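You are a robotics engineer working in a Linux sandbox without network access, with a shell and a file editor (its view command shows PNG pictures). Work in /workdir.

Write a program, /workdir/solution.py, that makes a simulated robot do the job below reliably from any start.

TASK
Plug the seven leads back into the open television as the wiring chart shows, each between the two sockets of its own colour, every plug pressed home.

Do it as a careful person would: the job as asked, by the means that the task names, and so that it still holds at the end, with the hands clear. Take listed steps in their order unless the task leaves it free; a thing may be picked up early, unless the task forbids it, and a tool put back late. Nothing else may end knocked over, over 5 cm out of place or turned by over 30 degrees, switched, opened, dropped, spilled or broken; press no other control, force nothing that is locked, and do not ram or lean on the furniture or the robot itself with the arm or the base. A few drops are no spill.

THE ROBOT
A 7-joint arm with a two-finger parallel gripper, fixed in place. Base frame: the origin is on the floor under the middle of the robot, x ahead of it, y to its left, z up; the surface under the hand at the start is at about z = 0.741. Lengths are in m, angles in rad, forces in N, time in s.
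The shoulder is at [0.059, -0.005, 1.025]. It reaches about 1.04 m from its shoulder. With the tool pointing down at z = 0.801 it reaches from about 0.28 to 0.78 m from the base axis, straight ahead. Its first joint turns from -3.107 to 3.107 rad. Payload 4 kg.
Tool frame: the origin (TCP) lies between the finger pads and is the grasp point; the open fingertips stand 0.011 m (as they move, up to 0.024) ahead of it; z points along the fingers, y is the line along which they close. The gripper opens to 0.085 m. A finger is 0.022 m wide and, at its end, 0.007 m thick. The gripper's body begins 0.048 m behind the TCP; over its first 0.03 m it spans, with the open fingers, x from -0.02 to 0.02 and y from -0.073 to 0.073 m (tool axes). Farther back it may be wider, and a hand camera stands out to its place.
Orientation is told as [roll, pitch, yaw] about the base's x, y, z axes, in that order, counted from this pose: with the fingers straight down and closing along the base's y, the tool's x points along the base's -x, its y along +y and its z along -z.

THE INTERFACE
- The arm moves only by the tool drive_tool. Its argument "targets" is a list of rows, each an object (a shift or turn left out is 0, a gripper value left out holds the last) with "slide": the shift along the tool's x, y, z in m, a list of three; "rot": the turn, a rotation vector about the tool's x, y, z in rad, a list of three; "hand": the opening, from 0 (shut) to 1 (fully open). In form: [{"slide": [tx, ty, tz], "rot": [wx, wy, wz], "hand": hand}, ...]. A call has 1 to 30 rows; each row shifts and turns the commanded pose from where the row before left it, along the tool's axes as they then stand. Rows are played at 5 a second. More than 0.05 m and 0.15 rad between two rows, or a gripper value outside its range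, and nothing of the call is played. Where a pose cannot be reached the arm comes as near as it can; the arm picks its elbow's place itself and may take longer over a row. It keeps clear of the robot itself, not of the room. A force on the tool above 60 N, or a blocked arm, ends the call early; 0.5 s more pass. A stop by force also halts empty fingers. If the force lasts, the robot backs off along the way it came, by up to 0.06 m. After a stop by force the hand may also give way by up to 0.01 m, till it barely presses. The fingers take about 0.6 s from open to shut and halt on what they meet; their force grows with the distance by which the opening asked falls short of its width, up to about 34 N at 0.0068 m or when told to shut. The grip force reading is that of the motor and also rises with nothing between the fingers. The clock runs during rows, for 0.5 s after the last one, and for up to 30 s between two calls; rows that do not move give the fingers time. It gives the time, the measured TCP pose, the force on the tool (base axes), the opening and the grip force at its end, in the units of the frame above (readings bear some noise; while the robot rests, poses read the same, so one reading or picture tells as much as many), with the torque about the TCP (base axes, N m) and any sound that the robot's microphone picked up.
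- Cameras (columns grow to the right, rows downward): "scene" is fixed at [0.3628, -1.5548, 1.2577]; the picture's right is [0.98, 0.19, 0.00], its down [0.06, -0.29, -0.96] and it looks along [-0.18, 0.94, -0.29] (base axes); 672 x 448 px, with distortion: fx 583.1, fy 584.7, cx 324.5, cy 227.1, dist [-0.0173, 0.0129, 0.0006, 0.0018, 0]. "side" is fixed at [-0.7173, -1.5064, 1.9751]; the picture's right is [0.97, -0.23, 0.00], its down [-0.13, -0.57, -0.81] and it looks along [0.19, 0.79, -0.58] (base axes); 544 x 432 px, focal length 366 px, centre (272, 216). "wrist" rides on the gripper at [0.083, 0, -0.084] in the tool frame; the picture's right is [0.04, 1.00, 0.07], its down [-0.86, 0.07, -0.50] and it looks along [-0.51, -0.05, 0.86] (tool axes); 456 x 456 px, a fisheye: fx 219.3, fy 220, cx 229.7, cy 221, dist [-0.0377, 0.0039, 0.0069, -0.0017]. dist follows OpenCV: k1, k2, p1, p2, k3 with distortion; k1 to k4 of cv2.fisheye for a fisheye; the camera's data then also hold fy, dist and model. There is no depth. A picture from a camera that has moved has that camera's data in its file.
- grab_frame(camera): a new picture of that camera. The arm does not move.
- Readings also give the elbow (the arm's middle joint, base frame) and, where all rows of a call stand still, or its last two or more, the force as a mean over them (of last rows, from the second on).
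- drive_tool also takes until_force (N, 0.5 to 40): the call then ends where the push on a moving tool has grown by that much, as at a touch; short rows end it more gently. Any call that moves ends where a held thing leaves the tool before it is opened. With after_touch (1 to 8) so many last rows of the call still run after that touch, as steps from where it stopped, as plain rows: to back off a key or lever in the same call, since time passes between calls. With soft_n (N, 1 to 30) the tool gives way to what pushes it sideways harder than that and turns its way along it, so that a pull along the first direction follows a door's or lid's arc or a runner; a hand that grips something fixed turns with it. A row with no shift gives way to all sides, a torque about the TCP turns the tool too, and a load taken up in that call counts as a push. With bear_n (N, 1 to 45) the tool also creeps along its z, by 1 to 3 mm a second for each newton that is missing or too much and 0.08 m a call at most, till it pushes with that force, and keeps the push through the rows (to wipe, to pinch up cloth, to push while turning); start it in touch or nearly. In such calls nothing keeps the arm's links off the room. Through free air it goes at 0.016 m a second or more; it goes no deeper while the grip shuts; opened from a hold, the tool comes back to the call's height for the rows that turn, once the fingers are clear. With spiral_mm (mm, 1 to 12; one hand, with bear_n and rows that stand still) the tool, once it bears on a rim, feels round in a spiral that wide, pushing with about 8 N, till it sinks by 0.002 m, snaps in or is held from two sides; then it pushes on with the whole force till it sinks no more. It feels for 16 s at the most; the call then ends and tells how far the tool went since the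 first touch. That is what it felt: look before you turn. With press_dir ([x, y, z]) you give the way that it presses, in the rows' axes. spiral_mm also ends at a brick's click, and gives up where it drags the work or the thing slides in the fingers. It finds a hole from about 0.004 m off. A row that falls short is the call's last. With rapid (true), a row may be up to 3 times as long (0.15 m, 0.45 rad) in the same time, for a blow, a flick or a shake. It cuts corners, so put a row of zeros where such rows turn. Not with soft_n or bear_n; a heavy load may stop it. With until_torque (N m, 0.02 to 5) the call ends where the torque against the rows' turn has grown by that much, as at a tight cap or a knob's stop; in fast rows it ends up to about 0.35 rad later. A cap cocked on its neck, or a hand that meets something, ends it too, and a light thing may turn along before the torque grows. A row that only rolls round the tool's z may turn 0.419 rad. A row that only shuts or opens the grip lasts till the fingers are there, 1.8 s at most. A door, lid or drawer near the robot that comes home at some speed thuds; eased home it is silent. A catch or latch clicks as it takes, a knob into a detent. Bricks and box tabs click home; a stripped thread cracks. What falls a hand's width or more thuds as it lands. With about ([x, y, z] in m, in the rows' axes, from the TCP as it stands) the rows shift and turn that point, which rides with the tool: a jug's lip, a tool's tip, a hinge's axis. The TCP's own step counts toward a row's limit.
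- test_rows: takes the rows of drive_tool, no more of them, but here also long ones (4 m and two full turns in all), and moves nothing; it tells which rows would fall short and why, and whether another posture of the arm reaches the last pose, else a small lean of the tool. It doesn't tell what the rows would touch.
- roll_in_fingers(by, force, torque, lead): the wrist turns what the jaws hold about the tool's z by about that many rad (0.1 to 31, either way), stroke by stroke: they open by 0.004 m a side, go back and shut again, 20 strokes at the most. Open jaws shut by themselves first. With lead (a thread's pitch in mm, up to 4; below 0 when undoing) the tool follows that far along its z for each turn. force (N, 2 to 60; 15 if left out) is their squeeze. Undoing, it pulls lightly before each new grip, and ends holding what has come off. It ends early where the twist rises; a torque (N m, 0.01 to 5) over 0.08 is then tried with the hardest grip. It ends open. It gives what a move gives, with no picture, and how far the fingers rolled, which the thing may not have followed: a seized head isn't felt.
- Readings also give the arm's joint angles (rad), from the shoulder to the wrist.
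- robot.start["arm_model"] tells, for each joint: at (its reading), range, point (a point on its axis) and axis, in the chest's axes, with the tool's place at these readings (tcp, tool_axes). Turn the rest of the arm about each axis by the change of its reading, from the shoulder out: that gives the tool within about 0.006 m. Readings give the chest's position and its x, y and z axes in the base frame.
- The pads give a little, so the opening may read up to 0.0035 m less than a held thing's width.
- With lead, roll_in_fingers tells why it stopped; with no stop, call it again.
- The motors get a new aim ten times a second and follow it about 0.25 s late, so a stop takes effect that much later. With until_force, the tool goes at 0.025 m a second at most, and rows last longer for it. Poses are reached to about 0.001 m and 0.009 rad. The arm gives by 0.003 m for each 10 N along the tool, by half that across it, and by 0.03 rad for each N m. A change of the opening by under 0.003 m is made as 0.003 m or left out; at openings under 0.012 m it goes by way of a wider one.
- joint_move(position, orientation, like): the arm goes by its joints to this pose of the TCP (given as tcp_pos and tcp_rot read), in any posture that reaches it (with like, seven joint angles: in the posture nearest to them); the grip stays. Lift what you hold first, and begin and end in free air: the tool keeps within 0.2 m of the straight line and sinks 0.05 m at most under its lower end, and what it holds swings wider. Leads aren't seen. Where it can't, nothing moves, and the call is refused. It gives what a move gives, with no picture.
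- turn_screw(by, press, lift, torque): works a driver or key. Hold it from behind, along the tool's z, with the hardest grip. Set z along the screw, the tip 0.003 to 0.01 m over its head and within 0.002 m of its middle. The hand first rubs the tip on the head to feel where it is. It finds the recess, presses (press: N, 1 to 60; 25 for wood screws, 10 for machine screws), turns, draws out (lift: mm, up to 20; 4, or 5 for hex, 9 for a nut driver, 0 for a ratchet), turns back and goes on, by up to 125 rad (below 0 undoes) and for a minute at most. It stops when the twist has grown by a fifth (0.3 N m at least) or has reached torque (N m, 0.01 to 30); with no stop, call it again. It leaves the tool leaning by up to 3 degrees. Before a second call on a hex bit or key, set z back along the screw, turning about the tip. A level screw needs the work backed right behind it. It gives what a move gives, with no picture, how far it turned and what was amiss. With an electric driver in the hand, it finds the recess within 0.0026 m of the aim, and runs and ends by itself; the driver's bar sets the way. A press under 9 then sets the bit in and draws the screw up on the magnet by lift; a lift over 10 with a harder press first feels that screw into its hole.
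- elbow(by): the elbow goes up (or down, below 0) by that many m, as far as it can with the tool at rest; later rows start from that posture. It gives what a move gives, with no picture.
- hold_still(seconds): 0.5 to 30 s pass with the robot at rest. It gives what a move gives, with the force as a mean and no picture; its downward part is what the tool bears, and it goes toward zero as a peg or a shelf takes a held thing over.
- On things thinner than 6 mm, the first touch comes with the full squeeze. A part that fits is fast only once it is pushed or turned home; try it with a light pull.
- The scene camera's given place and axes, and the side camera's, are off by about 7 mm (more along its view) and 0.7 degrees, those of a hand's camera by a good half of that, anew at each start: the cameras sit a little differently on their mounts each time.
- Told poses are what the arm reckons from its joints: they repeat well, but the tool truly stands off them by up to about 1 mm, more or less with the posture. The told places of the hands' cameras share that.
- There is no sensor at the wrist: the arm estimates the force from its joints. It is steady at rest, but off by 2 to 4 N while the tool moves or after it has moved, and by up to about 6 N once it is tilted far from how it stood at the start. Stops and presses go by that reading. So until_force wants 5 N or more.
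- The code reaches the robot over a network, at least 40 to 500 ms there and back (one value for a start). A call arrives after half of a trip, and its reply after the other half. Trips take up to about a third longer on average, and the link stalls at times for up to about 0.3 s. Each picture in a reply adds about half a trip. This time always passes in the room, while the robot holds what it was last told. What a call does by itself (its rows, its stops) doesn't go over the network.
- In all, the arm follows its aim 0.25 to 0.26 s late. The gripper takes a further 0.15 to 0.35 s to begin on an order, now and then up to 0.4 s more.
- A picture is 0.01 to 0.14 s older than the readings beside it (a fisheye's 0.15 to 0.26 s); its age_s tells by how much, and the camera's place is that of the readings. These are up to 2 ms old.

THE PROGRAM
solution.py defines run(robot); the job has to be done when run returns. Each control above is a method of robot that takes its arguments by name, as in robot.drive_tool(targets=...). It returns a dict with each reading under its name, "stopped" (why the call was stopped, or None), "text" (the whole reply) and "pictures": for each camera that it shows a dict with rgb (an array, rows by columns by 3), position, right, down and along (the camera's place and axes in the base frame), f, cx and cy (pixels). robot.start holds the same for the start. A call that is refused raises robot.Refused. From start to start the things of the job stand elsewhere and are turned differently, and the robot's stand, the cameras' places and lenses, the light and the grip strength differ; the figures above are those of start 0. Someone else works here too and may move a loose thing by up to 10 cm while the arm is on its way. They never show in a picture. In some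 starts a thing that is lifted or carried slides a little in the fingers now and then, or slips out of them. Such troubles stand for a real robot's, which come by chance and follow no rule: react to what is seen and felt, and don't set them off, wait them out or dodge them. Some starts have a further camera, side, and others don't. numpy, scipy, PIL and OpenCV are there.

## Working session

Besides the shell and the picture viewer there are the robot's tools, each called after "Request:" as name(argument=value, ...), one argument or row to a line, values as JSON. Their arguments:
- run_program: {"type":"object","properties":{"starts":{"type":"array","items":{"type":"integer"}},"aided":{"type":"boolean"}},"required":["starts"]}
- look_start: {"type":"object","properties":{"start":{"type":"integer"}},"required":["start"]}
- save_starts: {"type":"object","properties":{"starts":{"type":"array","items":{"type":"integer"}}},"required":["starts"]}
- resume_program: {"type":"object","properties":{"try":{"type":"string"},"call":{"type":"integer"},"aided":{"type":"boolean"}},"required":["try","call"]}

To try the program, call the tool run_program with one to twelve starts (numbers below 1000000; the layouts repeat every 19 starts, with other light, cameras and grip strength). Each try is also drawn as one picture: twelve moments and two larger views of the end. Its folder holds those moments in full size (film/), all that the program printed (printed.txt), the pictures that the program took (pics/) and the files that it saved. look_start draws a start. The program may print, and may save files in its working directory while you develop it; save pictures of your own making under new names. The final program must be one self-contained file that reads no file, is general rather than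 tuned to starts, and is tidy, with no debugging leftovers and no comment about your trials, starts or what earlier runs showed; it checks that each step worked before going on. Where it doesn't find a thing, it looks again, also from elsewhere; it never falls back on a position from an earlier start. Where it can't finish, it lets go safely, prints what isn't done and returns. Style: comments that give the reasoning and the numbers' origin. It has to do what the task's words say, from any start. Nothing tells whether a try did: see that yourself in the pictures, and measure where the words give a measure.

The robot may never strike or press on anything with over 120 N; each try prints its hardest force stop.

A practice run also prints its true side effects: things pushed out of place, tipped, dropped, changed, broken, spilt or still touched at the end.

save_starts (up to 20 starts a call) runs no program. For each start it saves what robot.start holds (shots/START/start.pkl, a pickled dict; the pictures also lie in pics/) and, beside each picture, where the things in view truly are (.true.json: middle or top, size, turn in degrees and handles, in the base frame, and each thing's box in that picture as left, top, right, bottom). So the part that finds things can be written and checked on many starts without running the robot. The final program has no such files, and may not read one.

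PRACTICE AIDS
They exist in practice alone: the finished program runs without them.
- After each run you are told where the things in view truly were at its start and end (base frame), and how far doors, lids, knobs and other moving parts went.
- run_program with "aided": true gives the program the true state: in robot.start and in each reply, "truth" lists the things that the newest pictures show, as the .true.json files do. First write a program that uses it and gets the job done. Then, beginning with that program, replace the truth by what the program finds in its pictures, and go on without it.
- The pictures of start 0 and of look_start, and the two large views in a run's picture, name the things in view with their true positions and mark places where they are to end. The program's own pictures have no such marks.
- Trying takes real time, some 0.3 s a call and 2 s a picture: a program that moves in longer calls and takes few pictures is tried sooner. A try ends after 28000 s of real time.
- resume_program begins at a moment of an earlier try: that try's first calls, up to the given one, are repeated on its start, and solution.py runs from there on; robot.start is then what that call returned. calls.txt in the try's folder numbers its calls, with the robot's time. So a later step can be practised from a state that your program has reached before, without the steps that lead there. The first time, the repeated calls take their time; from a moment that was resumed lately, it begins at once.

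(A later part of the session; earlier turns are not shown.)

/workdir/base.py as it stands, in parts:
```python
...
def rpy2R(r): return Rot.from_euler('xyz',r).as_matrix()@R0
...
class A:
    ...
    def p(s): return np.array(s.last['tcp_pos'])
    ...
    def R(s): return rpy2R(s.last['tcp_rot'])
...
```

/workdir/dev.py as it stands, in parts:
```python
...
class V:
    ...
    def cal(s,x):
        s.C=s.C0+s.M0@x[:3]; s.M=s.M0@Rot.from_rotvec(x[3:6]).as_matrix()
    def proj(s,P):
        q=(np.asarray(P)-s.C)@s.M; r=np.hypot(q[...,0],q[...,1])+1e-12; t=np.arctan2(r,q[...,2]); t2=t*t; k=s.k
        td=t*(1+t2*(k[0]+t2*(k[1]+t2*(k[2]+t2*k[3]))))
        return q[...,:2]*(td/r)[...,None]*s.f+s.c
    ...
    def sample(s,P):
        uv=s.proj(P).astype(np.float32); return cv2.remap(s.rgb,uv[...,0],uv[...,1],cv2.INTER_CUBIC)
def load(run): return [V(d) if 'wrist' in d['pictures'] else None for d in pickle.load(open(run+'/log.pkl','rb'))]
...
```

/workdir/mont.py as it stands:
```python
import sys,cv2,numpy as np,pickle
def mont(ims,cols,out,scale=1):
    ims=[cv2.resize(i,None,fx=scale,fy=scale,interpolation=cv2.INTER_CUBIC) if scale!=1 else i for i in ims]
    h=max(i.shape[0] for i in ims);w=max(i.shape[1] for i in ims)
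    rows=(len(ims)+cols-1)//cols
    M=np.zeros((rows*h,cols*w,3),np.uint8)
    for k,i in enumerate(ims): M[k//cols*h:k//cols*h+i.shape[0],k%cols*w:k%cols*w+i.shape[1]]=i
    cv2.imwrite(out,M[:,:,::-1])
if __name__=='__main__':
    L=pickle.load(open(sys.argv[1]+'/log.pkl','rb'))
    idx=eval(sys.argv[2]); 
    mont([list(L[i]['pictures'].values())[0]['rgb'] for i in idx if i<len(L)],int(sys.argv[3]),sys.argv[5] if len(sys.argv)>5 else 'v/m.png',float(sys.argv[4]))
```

View /workdir/v/m.png

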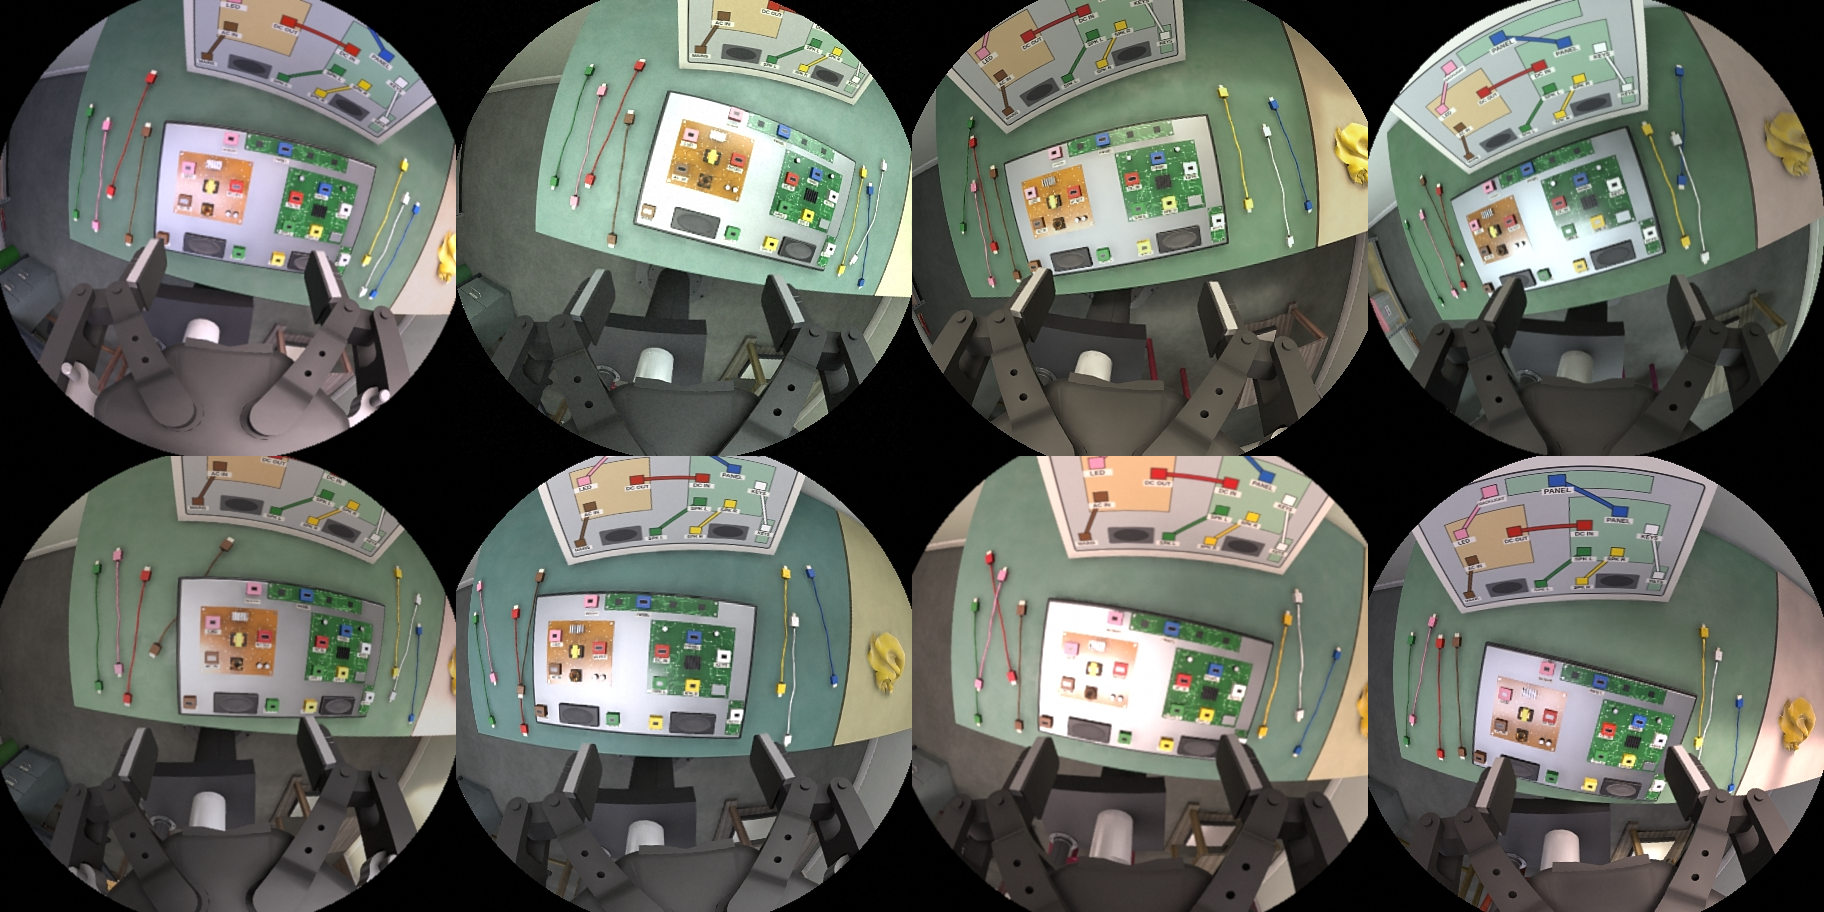

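```bash
cd /workdir; cat > t3.py <<'EOF'
from dev import *
from scipy.optimize import minimize
x=np.load('v/cal_0.npy')
vs=load('runs/007_start0'); vs=[vs[i] for i in (1,2,5)]+[load('runs/004_start0')[i] for i in (4,6)]
for v in vs: v.cal(x)
def plane(q,hu=(0,0.3),hw=0.2,res=0.002):
    d=np.array([np.cos(q[1]),np.sin(q[1]),0]); s=np.array([-d[1],d[0],0]); up=d*np.cos(q[2])+np.array([0,0,np.sin(q[2])])
    U,W=np.meshgrid(np.arange(hu[1],hu[0],-res),np.arange(hw,-hw,-res),indexing='ij')
    return np.array([q[0],-0.17,0.741])+U[...,None]*up+W[...,None]*s
def cost(q,sg):
    G=plane(q,(0.05,0.2),0.16); I=[];M=[]
    for v in vs:
        i=v.sample(G).astype(np.float32); i=cv2.GaussianBlur(i,(0,0),sg)-cv2.GaussianBlur(i,(0,0),sg*3); m=np.linalg.norm(v.proj(G)-v.c,axis=-1)<210
        I.append(i*m[...,None]/np.sqrt((i[m]**2).mean()))
    return -(np.sum(I,0)**2-np.sum(np.array(I)**2,0)).mean()
q=min(([a,b,c] for a in np.arange(0.58,0.7,0.015) for b in np.arange(-0.4,0.1,0.1) for c in (0.9,1.05)),key=lambda q:cost(q,4))
for sg in (4,2,0.7): q=minimize(cost,q,args=(sg,),method='Nelder-Mead').x; print(q,np.degrees(q[2]))
G=plane(q,(0,0.4),0.28,0.001)
ims=[vs[4].sample(G),vs[2].sample(G)]
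# hand overlay in scene pictures
L=pickle.load(open('runs/004_start0/log.pkl','rb'))
for k in (2,5,11):
    d=L[k];p=d['pictures']['scene'];M=np.array([p['right'],p['down'],p['along']]);tp=np.array(d['state']['tcp_pos']);R=rpy2R(d['state']['tcp_rot'])
    Z,X=np.meshgrid(np.arange(-0.16,0.04,0.0005),np.arange(-0.14,0.14,0.0005),indexing='ij')
    P=(tp+X[...,None]*R[:,0]+Z[...,None]*R[:,2]-p['position'])@M.T; uv=(P[...,:2]/P[...,2:]*[p['f'],p['fy']]+[p['cx'],p['cy']]).astype(np.float32)
    im=cv2.remap(p['rgb'],uv[...,0],uv[...,1],cv2.INTER_CUBIC); im=(255*(im/255.)**0.6).astype(np.uint8)
    im[::40,::4]=255;im[::4,::40]=255; im[320,:]=[255,0,0]; im[:,280]=[255,0,0]
    ims.append(im)
mont(ims,3,'v/m.png')
EOF
python3 t3.py
```

```text
[ 0.6026 -0.1817  0.6378] 36.54064946164952
[ 0.5842 -0.2249  0.549 ] 31.455593248600294
[ 0.5987 -0.2675  0.6165] 35.323352939847744
```

View /workdir/v/m.png

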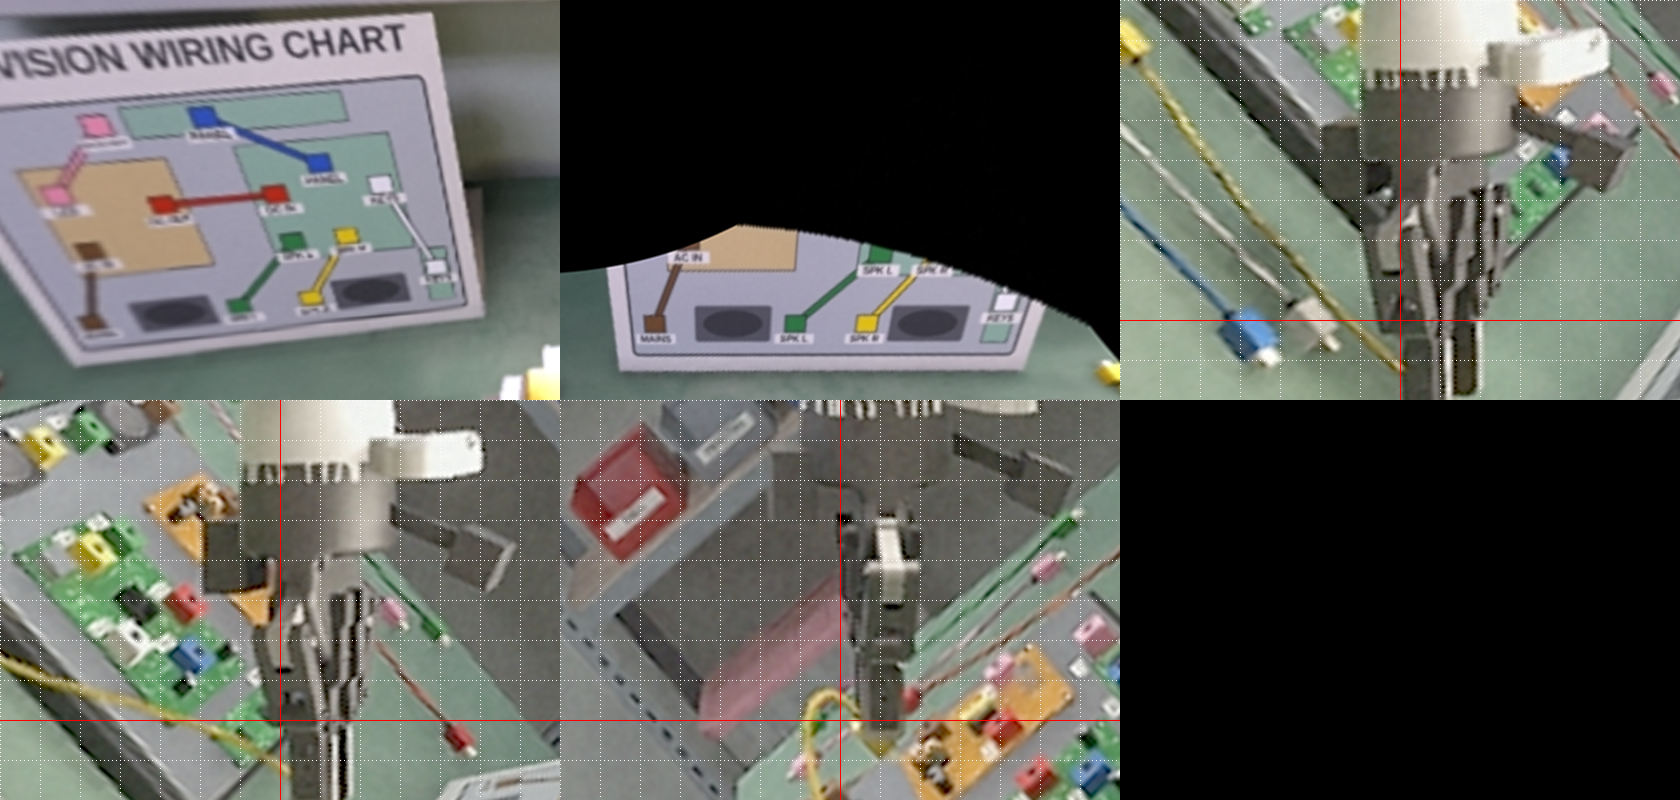

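```bash
cd /workdir; sed -n '1,9p' t3.py > t4.py; cat >> t4.py <<'EOF'
G=plane([0.5987,-0.2675,0.6165],(0,0.4),0.28,0.001)
A=[(92,322),(311,297),(436,268),(78,366),(484,316),(214,264)];B=[(94,323),(306,323),(445,301),(60,370),(463,370),(236,270)]
P=[]
for a,b in zip(A,B):
    M=np.zeros((3,3));r=np.zeros(3)
    for v,p in ((vs[4],a),(vs[2],b)):
        d=G[p[1],p[0]]-v.C;d/=np.linalg.norm(d);N=np.eye(3)-np.outer(d,d);M+=N;r+=N@v.C
    P.append(np.linalg.solve(M,r))
P=np.array(P);print(P);n=np.linalg.svd(P-P.mean(0))[2][2];n*=np.sign(n[2]);print(n,np.degrees(np.arccos(n[2])))
q=[P.mean(0)[0]-(n[1]*(-0.17-P.mean(0)[1])+n[2]*(0.741-P.mean(0)[2]))/n[0],np.arctan2(-n[1],-n[0]),np.arccos(n[2])];print(q)
G=plane(q,(0,0.4),0.28,0.001)
ims=[vs[4].sample(G),vs[0].sample(G)]
for im in ims: im[::50,::4]=0;im[::4,30::50]=0
mont(ims,2,'v/m.png',1.5)
EOF
python3 t4.py
```

```text
[[ 0.7083 -0.007   0.7867]
 [ 0.6703 -0.2181  0.7824]
 [ 0.6483 -0.3506  0.8063]
 [ 0.6916  0.037   0.7435]
 [ 0.6081 -0.3831  0.7434]
 [ 0.7064 -0.1484  0.8293]]
[-0.8489  0.1707  0.5002] 59.98738784004592
[np.float64(0.6497368635916442), np.float64(-0.19837501684058945), np.float64(1.0469774274796109)]
```

View /workdir/v/m.png

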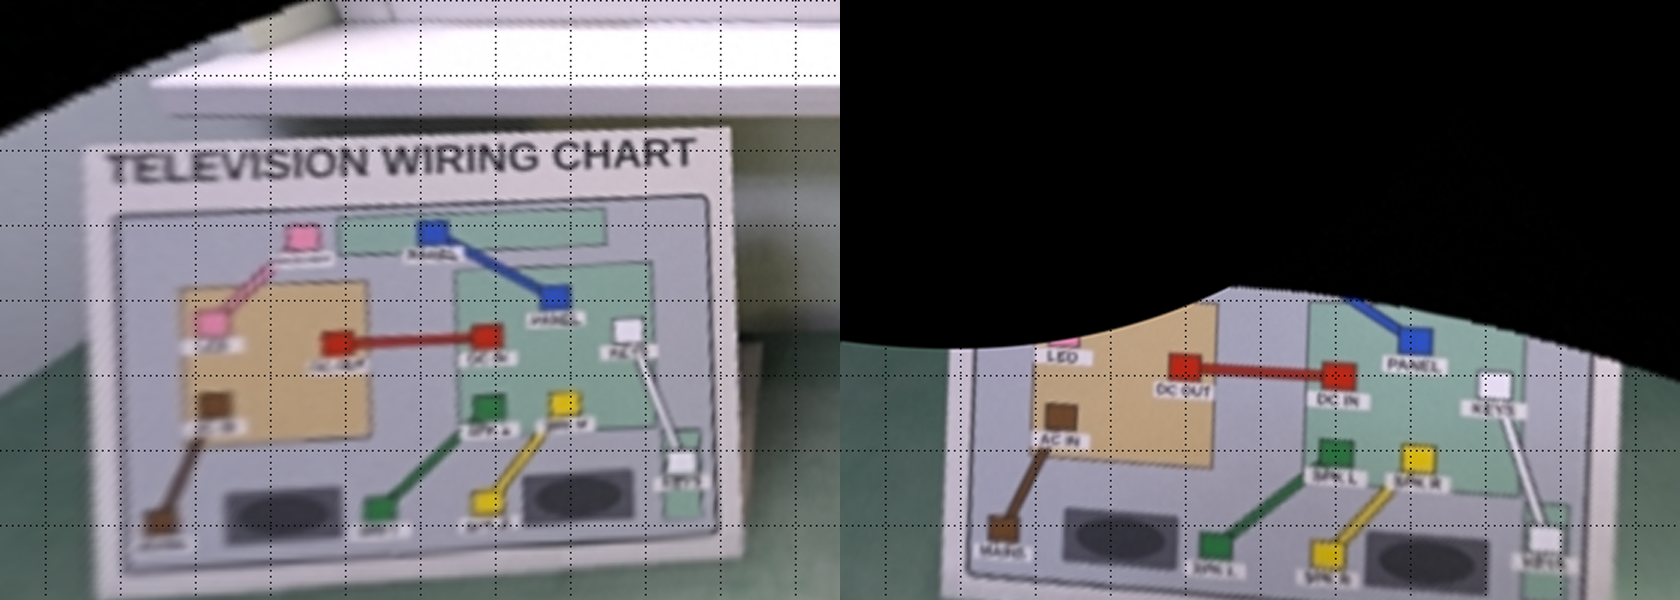

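```bash
cd /workdir && ls && cat base.py && cat dev.py && cat mont.py && cat solution.py
```

```text
ba.py
base.py
dev.py
mont.py
pics
runs
shots
solution.py
start0
t1.py
t2.py
t3.py
t4.py
v
import numpy as np, pickle, time
from scipy.spatial.transform import Rotation as Rot
R0=np.diag([-1.,1.,-1.])
def rpy2R(r): return Rot.from_euler('xyz',r).as_matrix()@R0
def R2rpy(R): return Rot.from_matrix(R@R0).as_euler('xyz')
def pose(yaw,pitch=0,roll=0): return rpy2R([roll,pitch,yaw])
class A:
    def __init__(s,robot):
        s.r=robot; s.last=robot.start; s.log=[]
    @property
    def p(s): return np.array(s.last['tcp_pos'])
    @property
    def R(s): return rpy2R(s.last['tcp_rot'])
    def rows(s,p,R,step=0.045,astep=0.14,hand=None):
        p0,Ra=s.p,s.R
        w=Rot.from_matrix(Ra.T@R).as_rotvec()
        n=max(1,int(np.ceil(max(np.linalg.norm(p-p0)/step,np.linalg.norm(w)/astep))))
        rows=[];Rc=Ra
        for i in range(n):
            row={'slide':(Rc.T@(p-p0)/n).tolist(),'rot':(w/n).tolist()}
            if hand is not None: row['hand']=hand
            rows.append(row); Rc=Rc@Rot.from_rotvec(w/n).as_matrix()
        return rows
    def go(s,p,R=None,step=0.045,astep=0.14,hand=None,**kw):
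        p=np.array(p,float); R=s.R if R is None else R
        rows=s.rows(p,R,step,astep,hand)
        t=time.time()
        for i in range(0,len(rows),30):
            s.last=s.r.drive_tool(targets=rows[i:i+30],**kw)
            if s.last['stopped']: break
        print('go',np.round(p,4),'err',np.round((s.p-p)*1e3,1),np.round(Rot.from_matrix(R.T@s.R).as_rotvec(),3),s.last['stopped'],'F',s.last['ft_force'],'q',s.last['joint angles'],'t',s.last['time_s'],round(time.time()-t,1),list(s.last.get('pictures',{})))
        return s.last
    def grip(s,h):
        s.last=s.r.drive_tool(targets=[{'hand':h},{},{}]); print('grip',s.last['grip_width'],s.last['finger_force'],s.last['ft_force'],s.last['stopped'])
    def pic(s,cam='wrist',tag=''):
        t=time.time()
        r=s.r.grab_frame(camera=cam)
        d=dict(r); d['tag']=tag; d['state']={k:v for k,v in s.last.items() if k!='pictures'}
        s.log.append(d); print('pic',len(s.log)-1,tag,round(time.time()-t,1))
        return r
    def save(s): pickle.dump(s.log,open('log.pkl','wb'))
    def jm(s,p,R,like=None):
        kw={'like':list(like)} if like is not None else {}
        s.last=s.r.joint_move(position=list(map(float,p)),orientation=R2rpy(R).tolist(),**kw)
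        print('jm',np.round(p,3),np.round((s.p-p)*1e3,1),s.last['joint angles'],s.last['stopped'],s.last['time_s'])
    def still(s,n=2,**kw):
        s.last=s.r.drive_tool(targets=[{}]*n,**kw); return s.last
    def show(s,tag=''):
        l=s.last; print(tag,l['tcp_pos'],l['tcp_rot'],l['ft_force'],l['wrist_torque'],l['grip_width'],l['finger_force'],l['stopped'],{k:v for k,v in l.items() if k not in ('stopped', 'text', 'tcp_pos', 'tcp_rot', 'ft_force', 'wrist_torque', 'grip_width', 'finger_force', 'joint angles', 'elbow', "joints allow a turn about the tool's z of", 'chest position', 'chest axes', 'truth', 'pictures')})
UP=np.array([0,0,1.])
def hv(a): return np.array([np.cos(a),np.sin(a),0])
def toolpose(c,a,u,phi,ea,eu):
    z=np.cos(phi)*a-np.sin(phi)*u; x=np.sin(phi)*a+np.cos(phi)*u
    return np.array(c)+ea*a+eu*u-0.0235*z,np.array([x,np.cross(z,x),z]).T
def tr(r,name): print([ {k:v for k,v in t.items() if k not in('size','name')} for t in r.get('truth',[]) if name in t['name']])
TVY=-0.122; TVC=np.array([0.4277,-0.128,0.7815])
def tv(x,y,z=0): return TVC+hv(TVY)*x/1e3+hv(TVY+np.pi/2)*y/1e3+UP*z/1e3
def tr(r,name):
    for t in r.get('truth',[]):
        if name in t['name']: print('   ',t['name'],t['centre'],t.get('yaw'),t.get('tilt'),t.get('foot_top_z'),t.get('top_z'),end=';')
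    print()
def pick(a,c,ang,phi):
    ax=hv(np.radians(ang)); c=np.array(c)-0.004*ax
    ea=0.01-0.003-0.011*np.sin(phi); eu=-0.006+0.0012+0.011*np.cos(phi)
    p,R=toolpose(c,ax,UP,phi,ea,eu)
    a.go(p+0.06*UP,R,hand=0.35); a.go(p+0.004*UP,R); a.go(p,R); a.grip(0); a.pic()
    a.go(p+0.27*UP-0.12*ax,R,step=0.025)
    return ea,eu
def push(a,p,n=26):
    for i in range(n//2):
        a.last=a.r.drive_tool(targets=[{'slide':(a.R.T@UP*-0.002).tolist()},{},{}]); print('  ',np.round((a.p-p)*1e3,1),a.last['mean force'],a.last.get('heard'))
        if a.last['ft_force'][2]>35 or a.last.get('heard'): break
def view(a,target,dist,yaw,pitch,roll=0):
    R=pose(yaw,pitch,roll)
    cam=np.array([0.083,0,-0.084]); d=np.array([-0.2,0,0.98])
    p=np.array(target)-R@(cam+d*dist)
    a.go(p,R); a.still(1); return a.pic()
import numpy as np,cv2,pickle
from scipy.spatial.transform import Rotation as Rot
from scipy.optimize import least_squares
from base import rpy2R
from mont import mont
np.set_printoptions(precision=4,suppress=True,linewidth=180)
class V:
    def __init__(s,d):
        p=d['pictures']['wrist']; s.rgb=p['rgb']; s.f=np.array([p['f'],p['fy']]); s.c=np.array([p['cx'],p['cy']]); s.k=np.array(p['dist'])
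        s.C0=np.array(p['position']); M=np.array([p['right'],p['down'],p['along']]).T
        u,_,vt=np.linalg.svd(M); s.M0=u@vt
        s.tp=np.array(d['state']['tcp_pos']); s.tR=rpy2R(d['state']['tcp_rot']); s.st=d['state']; s.truth=d.get('truth')
        s.cal(np.zeros(6))
    def cal(s,x):
        s.C=s.C0+s.M0@x[:3]; s.M=s.M0@Rot.from_rotvec(x[3:6]).as_matrix()
    def proj(s,P):
        q=(np.asarray(P)-s.C)@s.M; r=np.hypot(q[...,0],q[...,1])+1e-12; t=np.arctan2(r,q[...,2]); t2=t*t; k=s.k
        td=t*(1+t2*(k[0]+t2*(k[1]+t2*(k[2]+t2*k[3]))))
        return q[...,:2]*(td/r)[...,None]*s.f+s.c
    def ray(s,uv):
        m=(np.asarray(uv,float)-s.c)/s.f; td=np.linalg.norm(m,axis=-1)+1e-12; t=td.copy(); k=s.k
        for _ in range(8):
            t2=t*t; t=td/(1+t2*(k[0]+t2*(k[1]+t2*(k[2]+t2*k[3]))))
        return np.concatenate([m*(np.sin(t)/td)[...,None],np.cos(t)[...,None]],-1)@s.M.T
    def hit(s,uv,z):
        d=s.ray(uv); return s.C+d*((z-s.C[2])/d[...,2])[...,None]
    def sample(s,P):
        uv=s.proj(P).astype(np.float32); return cv2.remap(s.rgb,uv[...,0],uv[...,1],cv2.INTER_CUBIC)
def load(run): return [V(d) if 'wrist' in d['pictures'] else None for d in pickle.load(open(run+'/log.pkl','rb'))]
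def grid(c,yaw,hx,hy,res):
    xs=np.arange(-hx,hx+1e-9,res); ys=np.arange(-hy,hy+1e-9,res); X,Y=np.meshgrid(xs,ys,indexing='ij')
    return np.stack([c[0]+np.cos(yaw)*X-np.sin(yaw)*Y,c[1]+np.sin(yaw)*X+np.cos(yaw)*Y,X*0+c[2]],-1)
import sys,cv2,numpy as np,pickle
def mont(ims,cols,out,scale=1):
    ims=[cv2.resize(i,None,fx=scale,fy=scale,interpolation=cv2.INTER_CUBIC) if scale!=1 else i for i in ims]
    h=max(i.shape[0] for i in ims);w=max(i.shape[1] for i in ims)
    rows=(len(ims)+cols-1)//cols
    M=np.zeros((rows*h,cols*w,3),np.uint8)
    for k,i in enumerate(ims): M[k//cols*h:k//cols*h+i.shape[0],k%cols*w:k%cols*w+i.shape[1]]=i
    cv2.imwrite(out,M[:,:,::-1])
if __name__=='__main__':
    L=pickle.load(open(sys.argv[1]+'/log.pkl','rb'))
    idx=eval(sys.argv[2]); 
    mont([list(L[i]['pictures'].values())[0]['rgb'] for i in idx if i<len(L)],int(sys.argv[3]),sys.argv[5] if len(sys.argv)>5 else 'v/m.png',float(sys.argv[4]))
import numpy as np, pickle, time
from scipy.spatial.transform import Rotation as Rot
R0=np.diag([-1.,1.,-1.])
def rpy2R(r): return Rot.from_euler('xyz',r).as_matrix()@R0
def R2rpy(R): return Rot.from_matrix(R@R0).as_euler('xyz')
def pose(yaw,pitch=0,roll=0): return rpy2R([roll,pitch,yaw])
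class A:
    def __init__(s,robot):
        s.r=robot; s.last=robot.start; s.log=[]
    @property
    def p(s): return np.array(s.last['tcp_pos'])
    @property
    def R(s): return rpy2R(s.last['tcp_rot'])
    def rows(s,p,R,step=0.045,astep=0.14,hand=None):
        p0,Ra=s.p,s.R
        w=Rot.from_matrix(Ra.T@R).as_rotvec()
        n=max(1,int(np.ceil(max(np.linalg.norm(p-p0)/step,np.linalg.norm(w)/astep))))
        rows=[];Rc=Ra
        for i in range(n):
            row={'slide':(Rc.T@(p-p0)/n).tolist(),'rot':(w/n).tolist()}
            if hand is not None: row['hand']=hand
            rows.append(row); Rc=Rc@Rot.from_rotvec(w/n).as_matrix()
        return rows
    def go(s,p,R=None,step=0.045,astep=0.14,hand=None,**kw):
        p=np.array(p,float); R=s.R if R is None else R
        rows=s.rows(p,R,step,astep,hand)
        t=time.time()
        for i in range(0,len(rows),30):
            s.last=s.r.drive_tool(targets=rows[i:i+30],**kw)
            if s.last['stopped']: break
        print('go',np.round(p,4),'err',np.round((s.p-p)*1e3,1),np.round(Rot.from_matrix(R.T@s.R).as_rotvec(),3),s.last['stopped'],'F',s.last['ft_force'],'q',s.last['joint angles'],'t',s.last['time_s'],round(time.time()-t,1),list(s.last.get('pictures',{})))
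        return s.last
    def grip(s,h):
        s.last=s.r.drive_tool(targets=[{'hand':h},{},{}]); print('grip',s.last['grip_width'],s.last['finger_force'],s.last['ft_force'],s.last['stopped'])
    def pic(s,cam='wrist',tag=''):
        t=time.time()
        r=s.r.grab_frame(camera=cam)
        d=dict(r); d['tag']=tag; d['state']={k:v for k,v in s.last.items() if k!='pictures'}
        s.log.append(d); print('pic',len(s.log)-1,tag,round(time.time()-t,1))
        return r
    def save(s): pickle.dump(s.log,open('log.pkl','wb'))
    def jm(s,p,R,like=None):
        kw={'like':list(like)} if like is not None else {}
        s.last=s.r.joint_move(position=list(map(float,p)),orientation=R2rpy(R).tolist(),**kw)
        print('jm',np.round(p,3),np.round((s.p-p)*1e3,1),s.last['joint angles'],s.last['stopped'],s.last['time_s'])
    def still(s,n=2,**kw):
        s.last=s.r.drive_tool(targets=[{}]*n,**kw); return s.last
    def show(s,tag=''):
        l=s.last; print(tag,l['tcp_pos'],l['tcp_rot'],l['ft_force'],l['wrist_torque'],l['grip_width'],l['finger_force'],l['stopped'],{k:v for k,v in l.items() if k not in ('stopped', 'text', 'tcp_pos', 'tcp_rot', 'ft_force', 'wrist_torque', 'grip_width', 'finger_force', 'joint angles', 'elbow', "joints allow a turn about the tool's z of", 'chest position', 'chest axes', 'truth', 'pictures')})
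UP=np.array([0,0,1.])
def hv(a): return np.array([np.cos(a),np.sin(a),0])
def toolpose(c,a,u,phi,ea,eu):
    z=np.cos(phi)*a-np.sin(phi)*u; x=np.sin(phi)*a+np.cos(phi)*u
    return np.array(c)+ea*a+eu*u-0.0235*z,np.array([x,np.cross(z,x),z]).T
def tr(r,name): print([ {k:v for k,v in t.items() if k not in('size','name')} for t in r.get('truth',[]) if name in t['name']])
TVY=-0.122; TVC=np.array([0.4277,-0.128,0.7815])
def tv(x,y,z=0): return TVC+hv(TVY)*x/1e3+hv(TVY+np.pi/2)*y/1e3+UP*z/1e3
def tr(r,name):
    for t in r.get('truth',[]):
        if name in t['name']: print('   ',t['name'],t['centre'],t.get('yaw'),t.get('tilt'),t.get('foot_top_z'),t.get('top_z'),end=';')
    print()
def pick(a,c,ang,phi):
    ax=hv(np.radians(ang)); c=np.array(c)-0.004*ax
    ea=0.01-0.003-0.011*np.sin(phi); eu=-0.006+0.0012+0.011*np.cos(phi)
    p,R=toolpose(c,ax,UP,phi,ea,eu)
    a.go(p+0.06*UP,R,hand=0.35); a.go(p+0.004*UP,R); a.go(p,R); a.grip(0); a.pic()
    a.go(p+0.27*UP-0.12*ax,R,step=0.025)
    return ea,eu
def push(a,p,n=26):
    for i in range(n//2):
        a.last=a.r.drive_tool(targets=[{'slide':(a.R.T@UP*-0.002).tolist()},{},{}]); print('  ',np.round((a.p-p)*1e3,1),a.last['mean force'],a.last.get('heard'))
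        if a.last['ft_force'][2]>35 or a.last.get('heard'): break
def view(a,target,dist,yaw,pitch,roll=0):
    R=pose(yaw,pitch,roll)
    cam=np.array([0.083,0,-0.084]); d=np.array([-0.2,0,0.98])
    p=np.array(target)-R@(cam+d*dist)
    a.go(p,R); a.still(1); return a.pic()
def run(robot):
    a=A(robot)
    a.go([a.p[0],a.p[1],max(a.p[2],1.05)])
    a.jm([0.42,-0.05,1.08],pose(np.pi,0.2),[-0.1,0.2,0,1.5,0,1.2,0.1])
    for y in (0.22,-0.08,-0.38):
        a.go([0.47,y,1.06],pose(np.pi,0.2)); a.still(1); a.pic()
    c=np.array([0.5,-0.1,0.78])
    view(a,c+[0,-0.1,0],0.27,np.pi*1.5,0.4)
    view(a,c+[0,0.1,0],0.27,np.pi*1.5,-0.1)
    view(a,c+[0,0.1,0],0.27,np.pi,0.5)
    view(a,c+[0,-0.1,0],0.27,np.pi,0.0)
    view(a,c+[0,-0.1,0],0.27,np.pi*0.5,-0.1)
    view(a,c+[0,0.1,0],0.27,np.pi*0.5,0.4)
    for y in (0.3,0.18,-0.38,-0.5):
        a.go([0.47,y,0.98],pose(np.pi,0.2)); a.still(1); a.pic()
    a.save()
    print(' '*2500+'.')
```

View /workdir/start0/pics/000_scene.png

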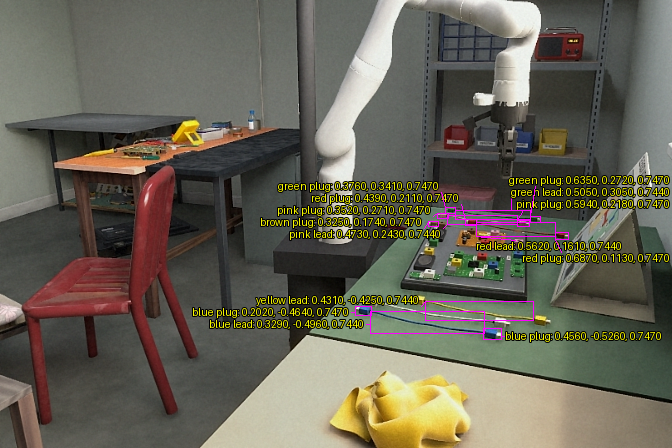

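```bash
cd /workdir && python3 mont.py runs/007_start3 "range(12)" 4 1 v/m.png && cat ba.py && cat t4.py | head -60
```

```text
from dev import *
import sys
def ba(vs):
    G=grid([0.47,-0.1,0.77],0,0.2,0.35,0.001); sift=cv2.SIFT_create(contrastThreshold=0.03)
    dark=np.max([v.rgb.max(2) for v in vs],0)<110
    dark=cv2.dilate(dark.astype(np.uint8),np.ones((15,15)))
    F=[]
    for v in vs:
        im=v.sample(G); uv=v.proj(G).astype(np.float32)
        m=cv2.remap(1-dark,uv[...,0],uv[...,1],cv2.INTER_NEAREST)*(np.linalg.norm(G-v.C,axis=-1)<0.45)
        kp,de=sift.detectAndCompute(cv2.cvtColor(im,cv2.COLOR_RGB2GRAY),m.astype(np.uint8))
        pt=np.array([k.pt for k in kp])-0.25; P=G[0,0]+np.c_[pt[:,1],pt[:,0],0*pt[:,0]]*0.001
        F.append((P,v.proj(P),de))
    A=[];bf=cv2.BFMatcher()
    for i in range(len(vs)):
        for j in range(i):
            if np.linalg.norm(vs[i].C-vs[j].C)<0.03: continue
            for m,n in bf.knnMatch(F[i][2],F[j][2],2):
                if m.distance<0.7*n.distance and np.linalg.norm(F[i][0][m.queryIdx]-F[j][0][m.trainIdx])<0.025:
                    A.append((i,j,*(vs[i].ray(F[i][1][m.queryIdx])@vs[i].M),*(vs[j].ray(F[j][1][m.trainIdx])@vs[j].M)))
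    A=np.array(A); I=A[:,0].astype(int);J=A[:,1].astype(int)
    def res(x,per=False):
        for k,v in enumerate(vs): v.cal(x[:6]+(x[6+6*k:12+6*k] if per else 0))
        C=np.array([v.C for v in vs]);M=np.array([v.M for v in vs])
        a=np.einsum('nij,nj->ni',M[I],A[:,2:5]);b=np.einsum('nij,nj->ni',M[J],A[:,5:8]);n=np.cross(a,b)
        t=C[I]-C[J]; r=(t*n).sum(1)/np.sqrt((np.cross(t,a)**2).sum(1)+(np.cross(t,b)**2).sum(1))*220
        return np.r_[r,(x[6:].reshape(-1,6)*[600,600,600,200,200,200]).ravel()] if per else r
    print(len(A),np.median(abs(res(np.zeros(6)))))
    s=least_squares(res,np.zeros(6),loss='cauchy',f_scale=0.25,x_scale=1e-3); print(s.x,np.median(abs(s.fun)))
    s2=least_squares(res,np.r_[s.x,np.zeros(6*len(vs))],loss='cauchy',f_scale=0.25,x_scale=1e-3,args=(True,),max_nfev=15); print(s2.x[:6],np.median(abs(s2.fun)),s2.x[6:].reshape(-1,6).std(0))
    res(s.x); return s.x
if __name__=='__main__':
  for r in sys.argv[1:]:
    vs=[v for v in load(r) if v]
    print('cam in tool',np.mean([v.tR.T@(v.C0-v.tp) for v in vs],0),np.std([v.tR.T@(v.C0-v.tp) for v in vs],0))
    x=ba(vs); np.save(r+'/cal.npy',x) if 0 else np.save('v/cal_'+r.split('start')[1]+'.npy',x)
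    print('cam in tool',np.mean([v.tR.T@(v.C-v.tp) for v in vs],0))
from dev import *
from scipy.optimize import minimize
x=np.load('v/cal_0.npy')
vs=load('runs/007_start0'); vs=[vs[i] for i in (1,2,5)]+[load('runs/004_start0')[i] for i in (4,6)]
for v in vs: v.cal(x)
def plane(q,hu=(0,0.3),hw=0.2,res=0.002):
    d=np.array([np.cos(q[1]),np.sin(q[1]),0]); s=np.array([-d[1],d[0],0]); up=d*np.cos(q[2])+np.array([0,0,np.sin(q[2])])
    U,W=np.meshgrid(np.arange(hu[1],hu[0],-res),np.arange(hw,-hw,-res),indexing='ij')
    return np.array([q[0],-0.17,0.741])+U[...,None]*up+W[...,None]*s
G=plane([0.5987,-0.2675,0.6165],(0,0.4),0.28,0.001)
A=[(92,322),(311,297),(436,268),(78,366),(484,316),(214,264)];B=[(94,323),(306,323),(445,301),(60,370),(463,370),(236,270)]
P=[]
for a,b in zip(A,B):
    M=np.zeros((3,3));r=np.zeros(3)
    for v,p in ((vs[4],a),(vs[2],b)):
        d=G[p[1],p[0]]-v.C;d/=np.linalg.norm(d);N=np.eye(3)-np.outer(d,d);M+=N;r+=N@v.C
    P.append(np.linalg.solve(M,r))
P=np.array(P);print(P);n=np.linalg.svd(P-P.mean(0))[2][2];n*=np.sign(n[2]);print(n,np.degrees(np.arccos(n[2])))
q=[P.mean(0)[0]-(n[1]*(-0.17-P.mean(0)[1])+n[2]*(0.741-P.mean(0)[2]))/n[0],np.arctan2(-n[1],-n[0]),np.arccos(n[2])];print(q)
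G=plane(q,(0,0.4),0.28,0.001)
ims=[vs[4].sample(G),vs[0].sample(G)]
for im in ims: im[::50,::4]=0;im[::4,30::50]=0
mont(ims,2,'v/m.png',1.5)
```

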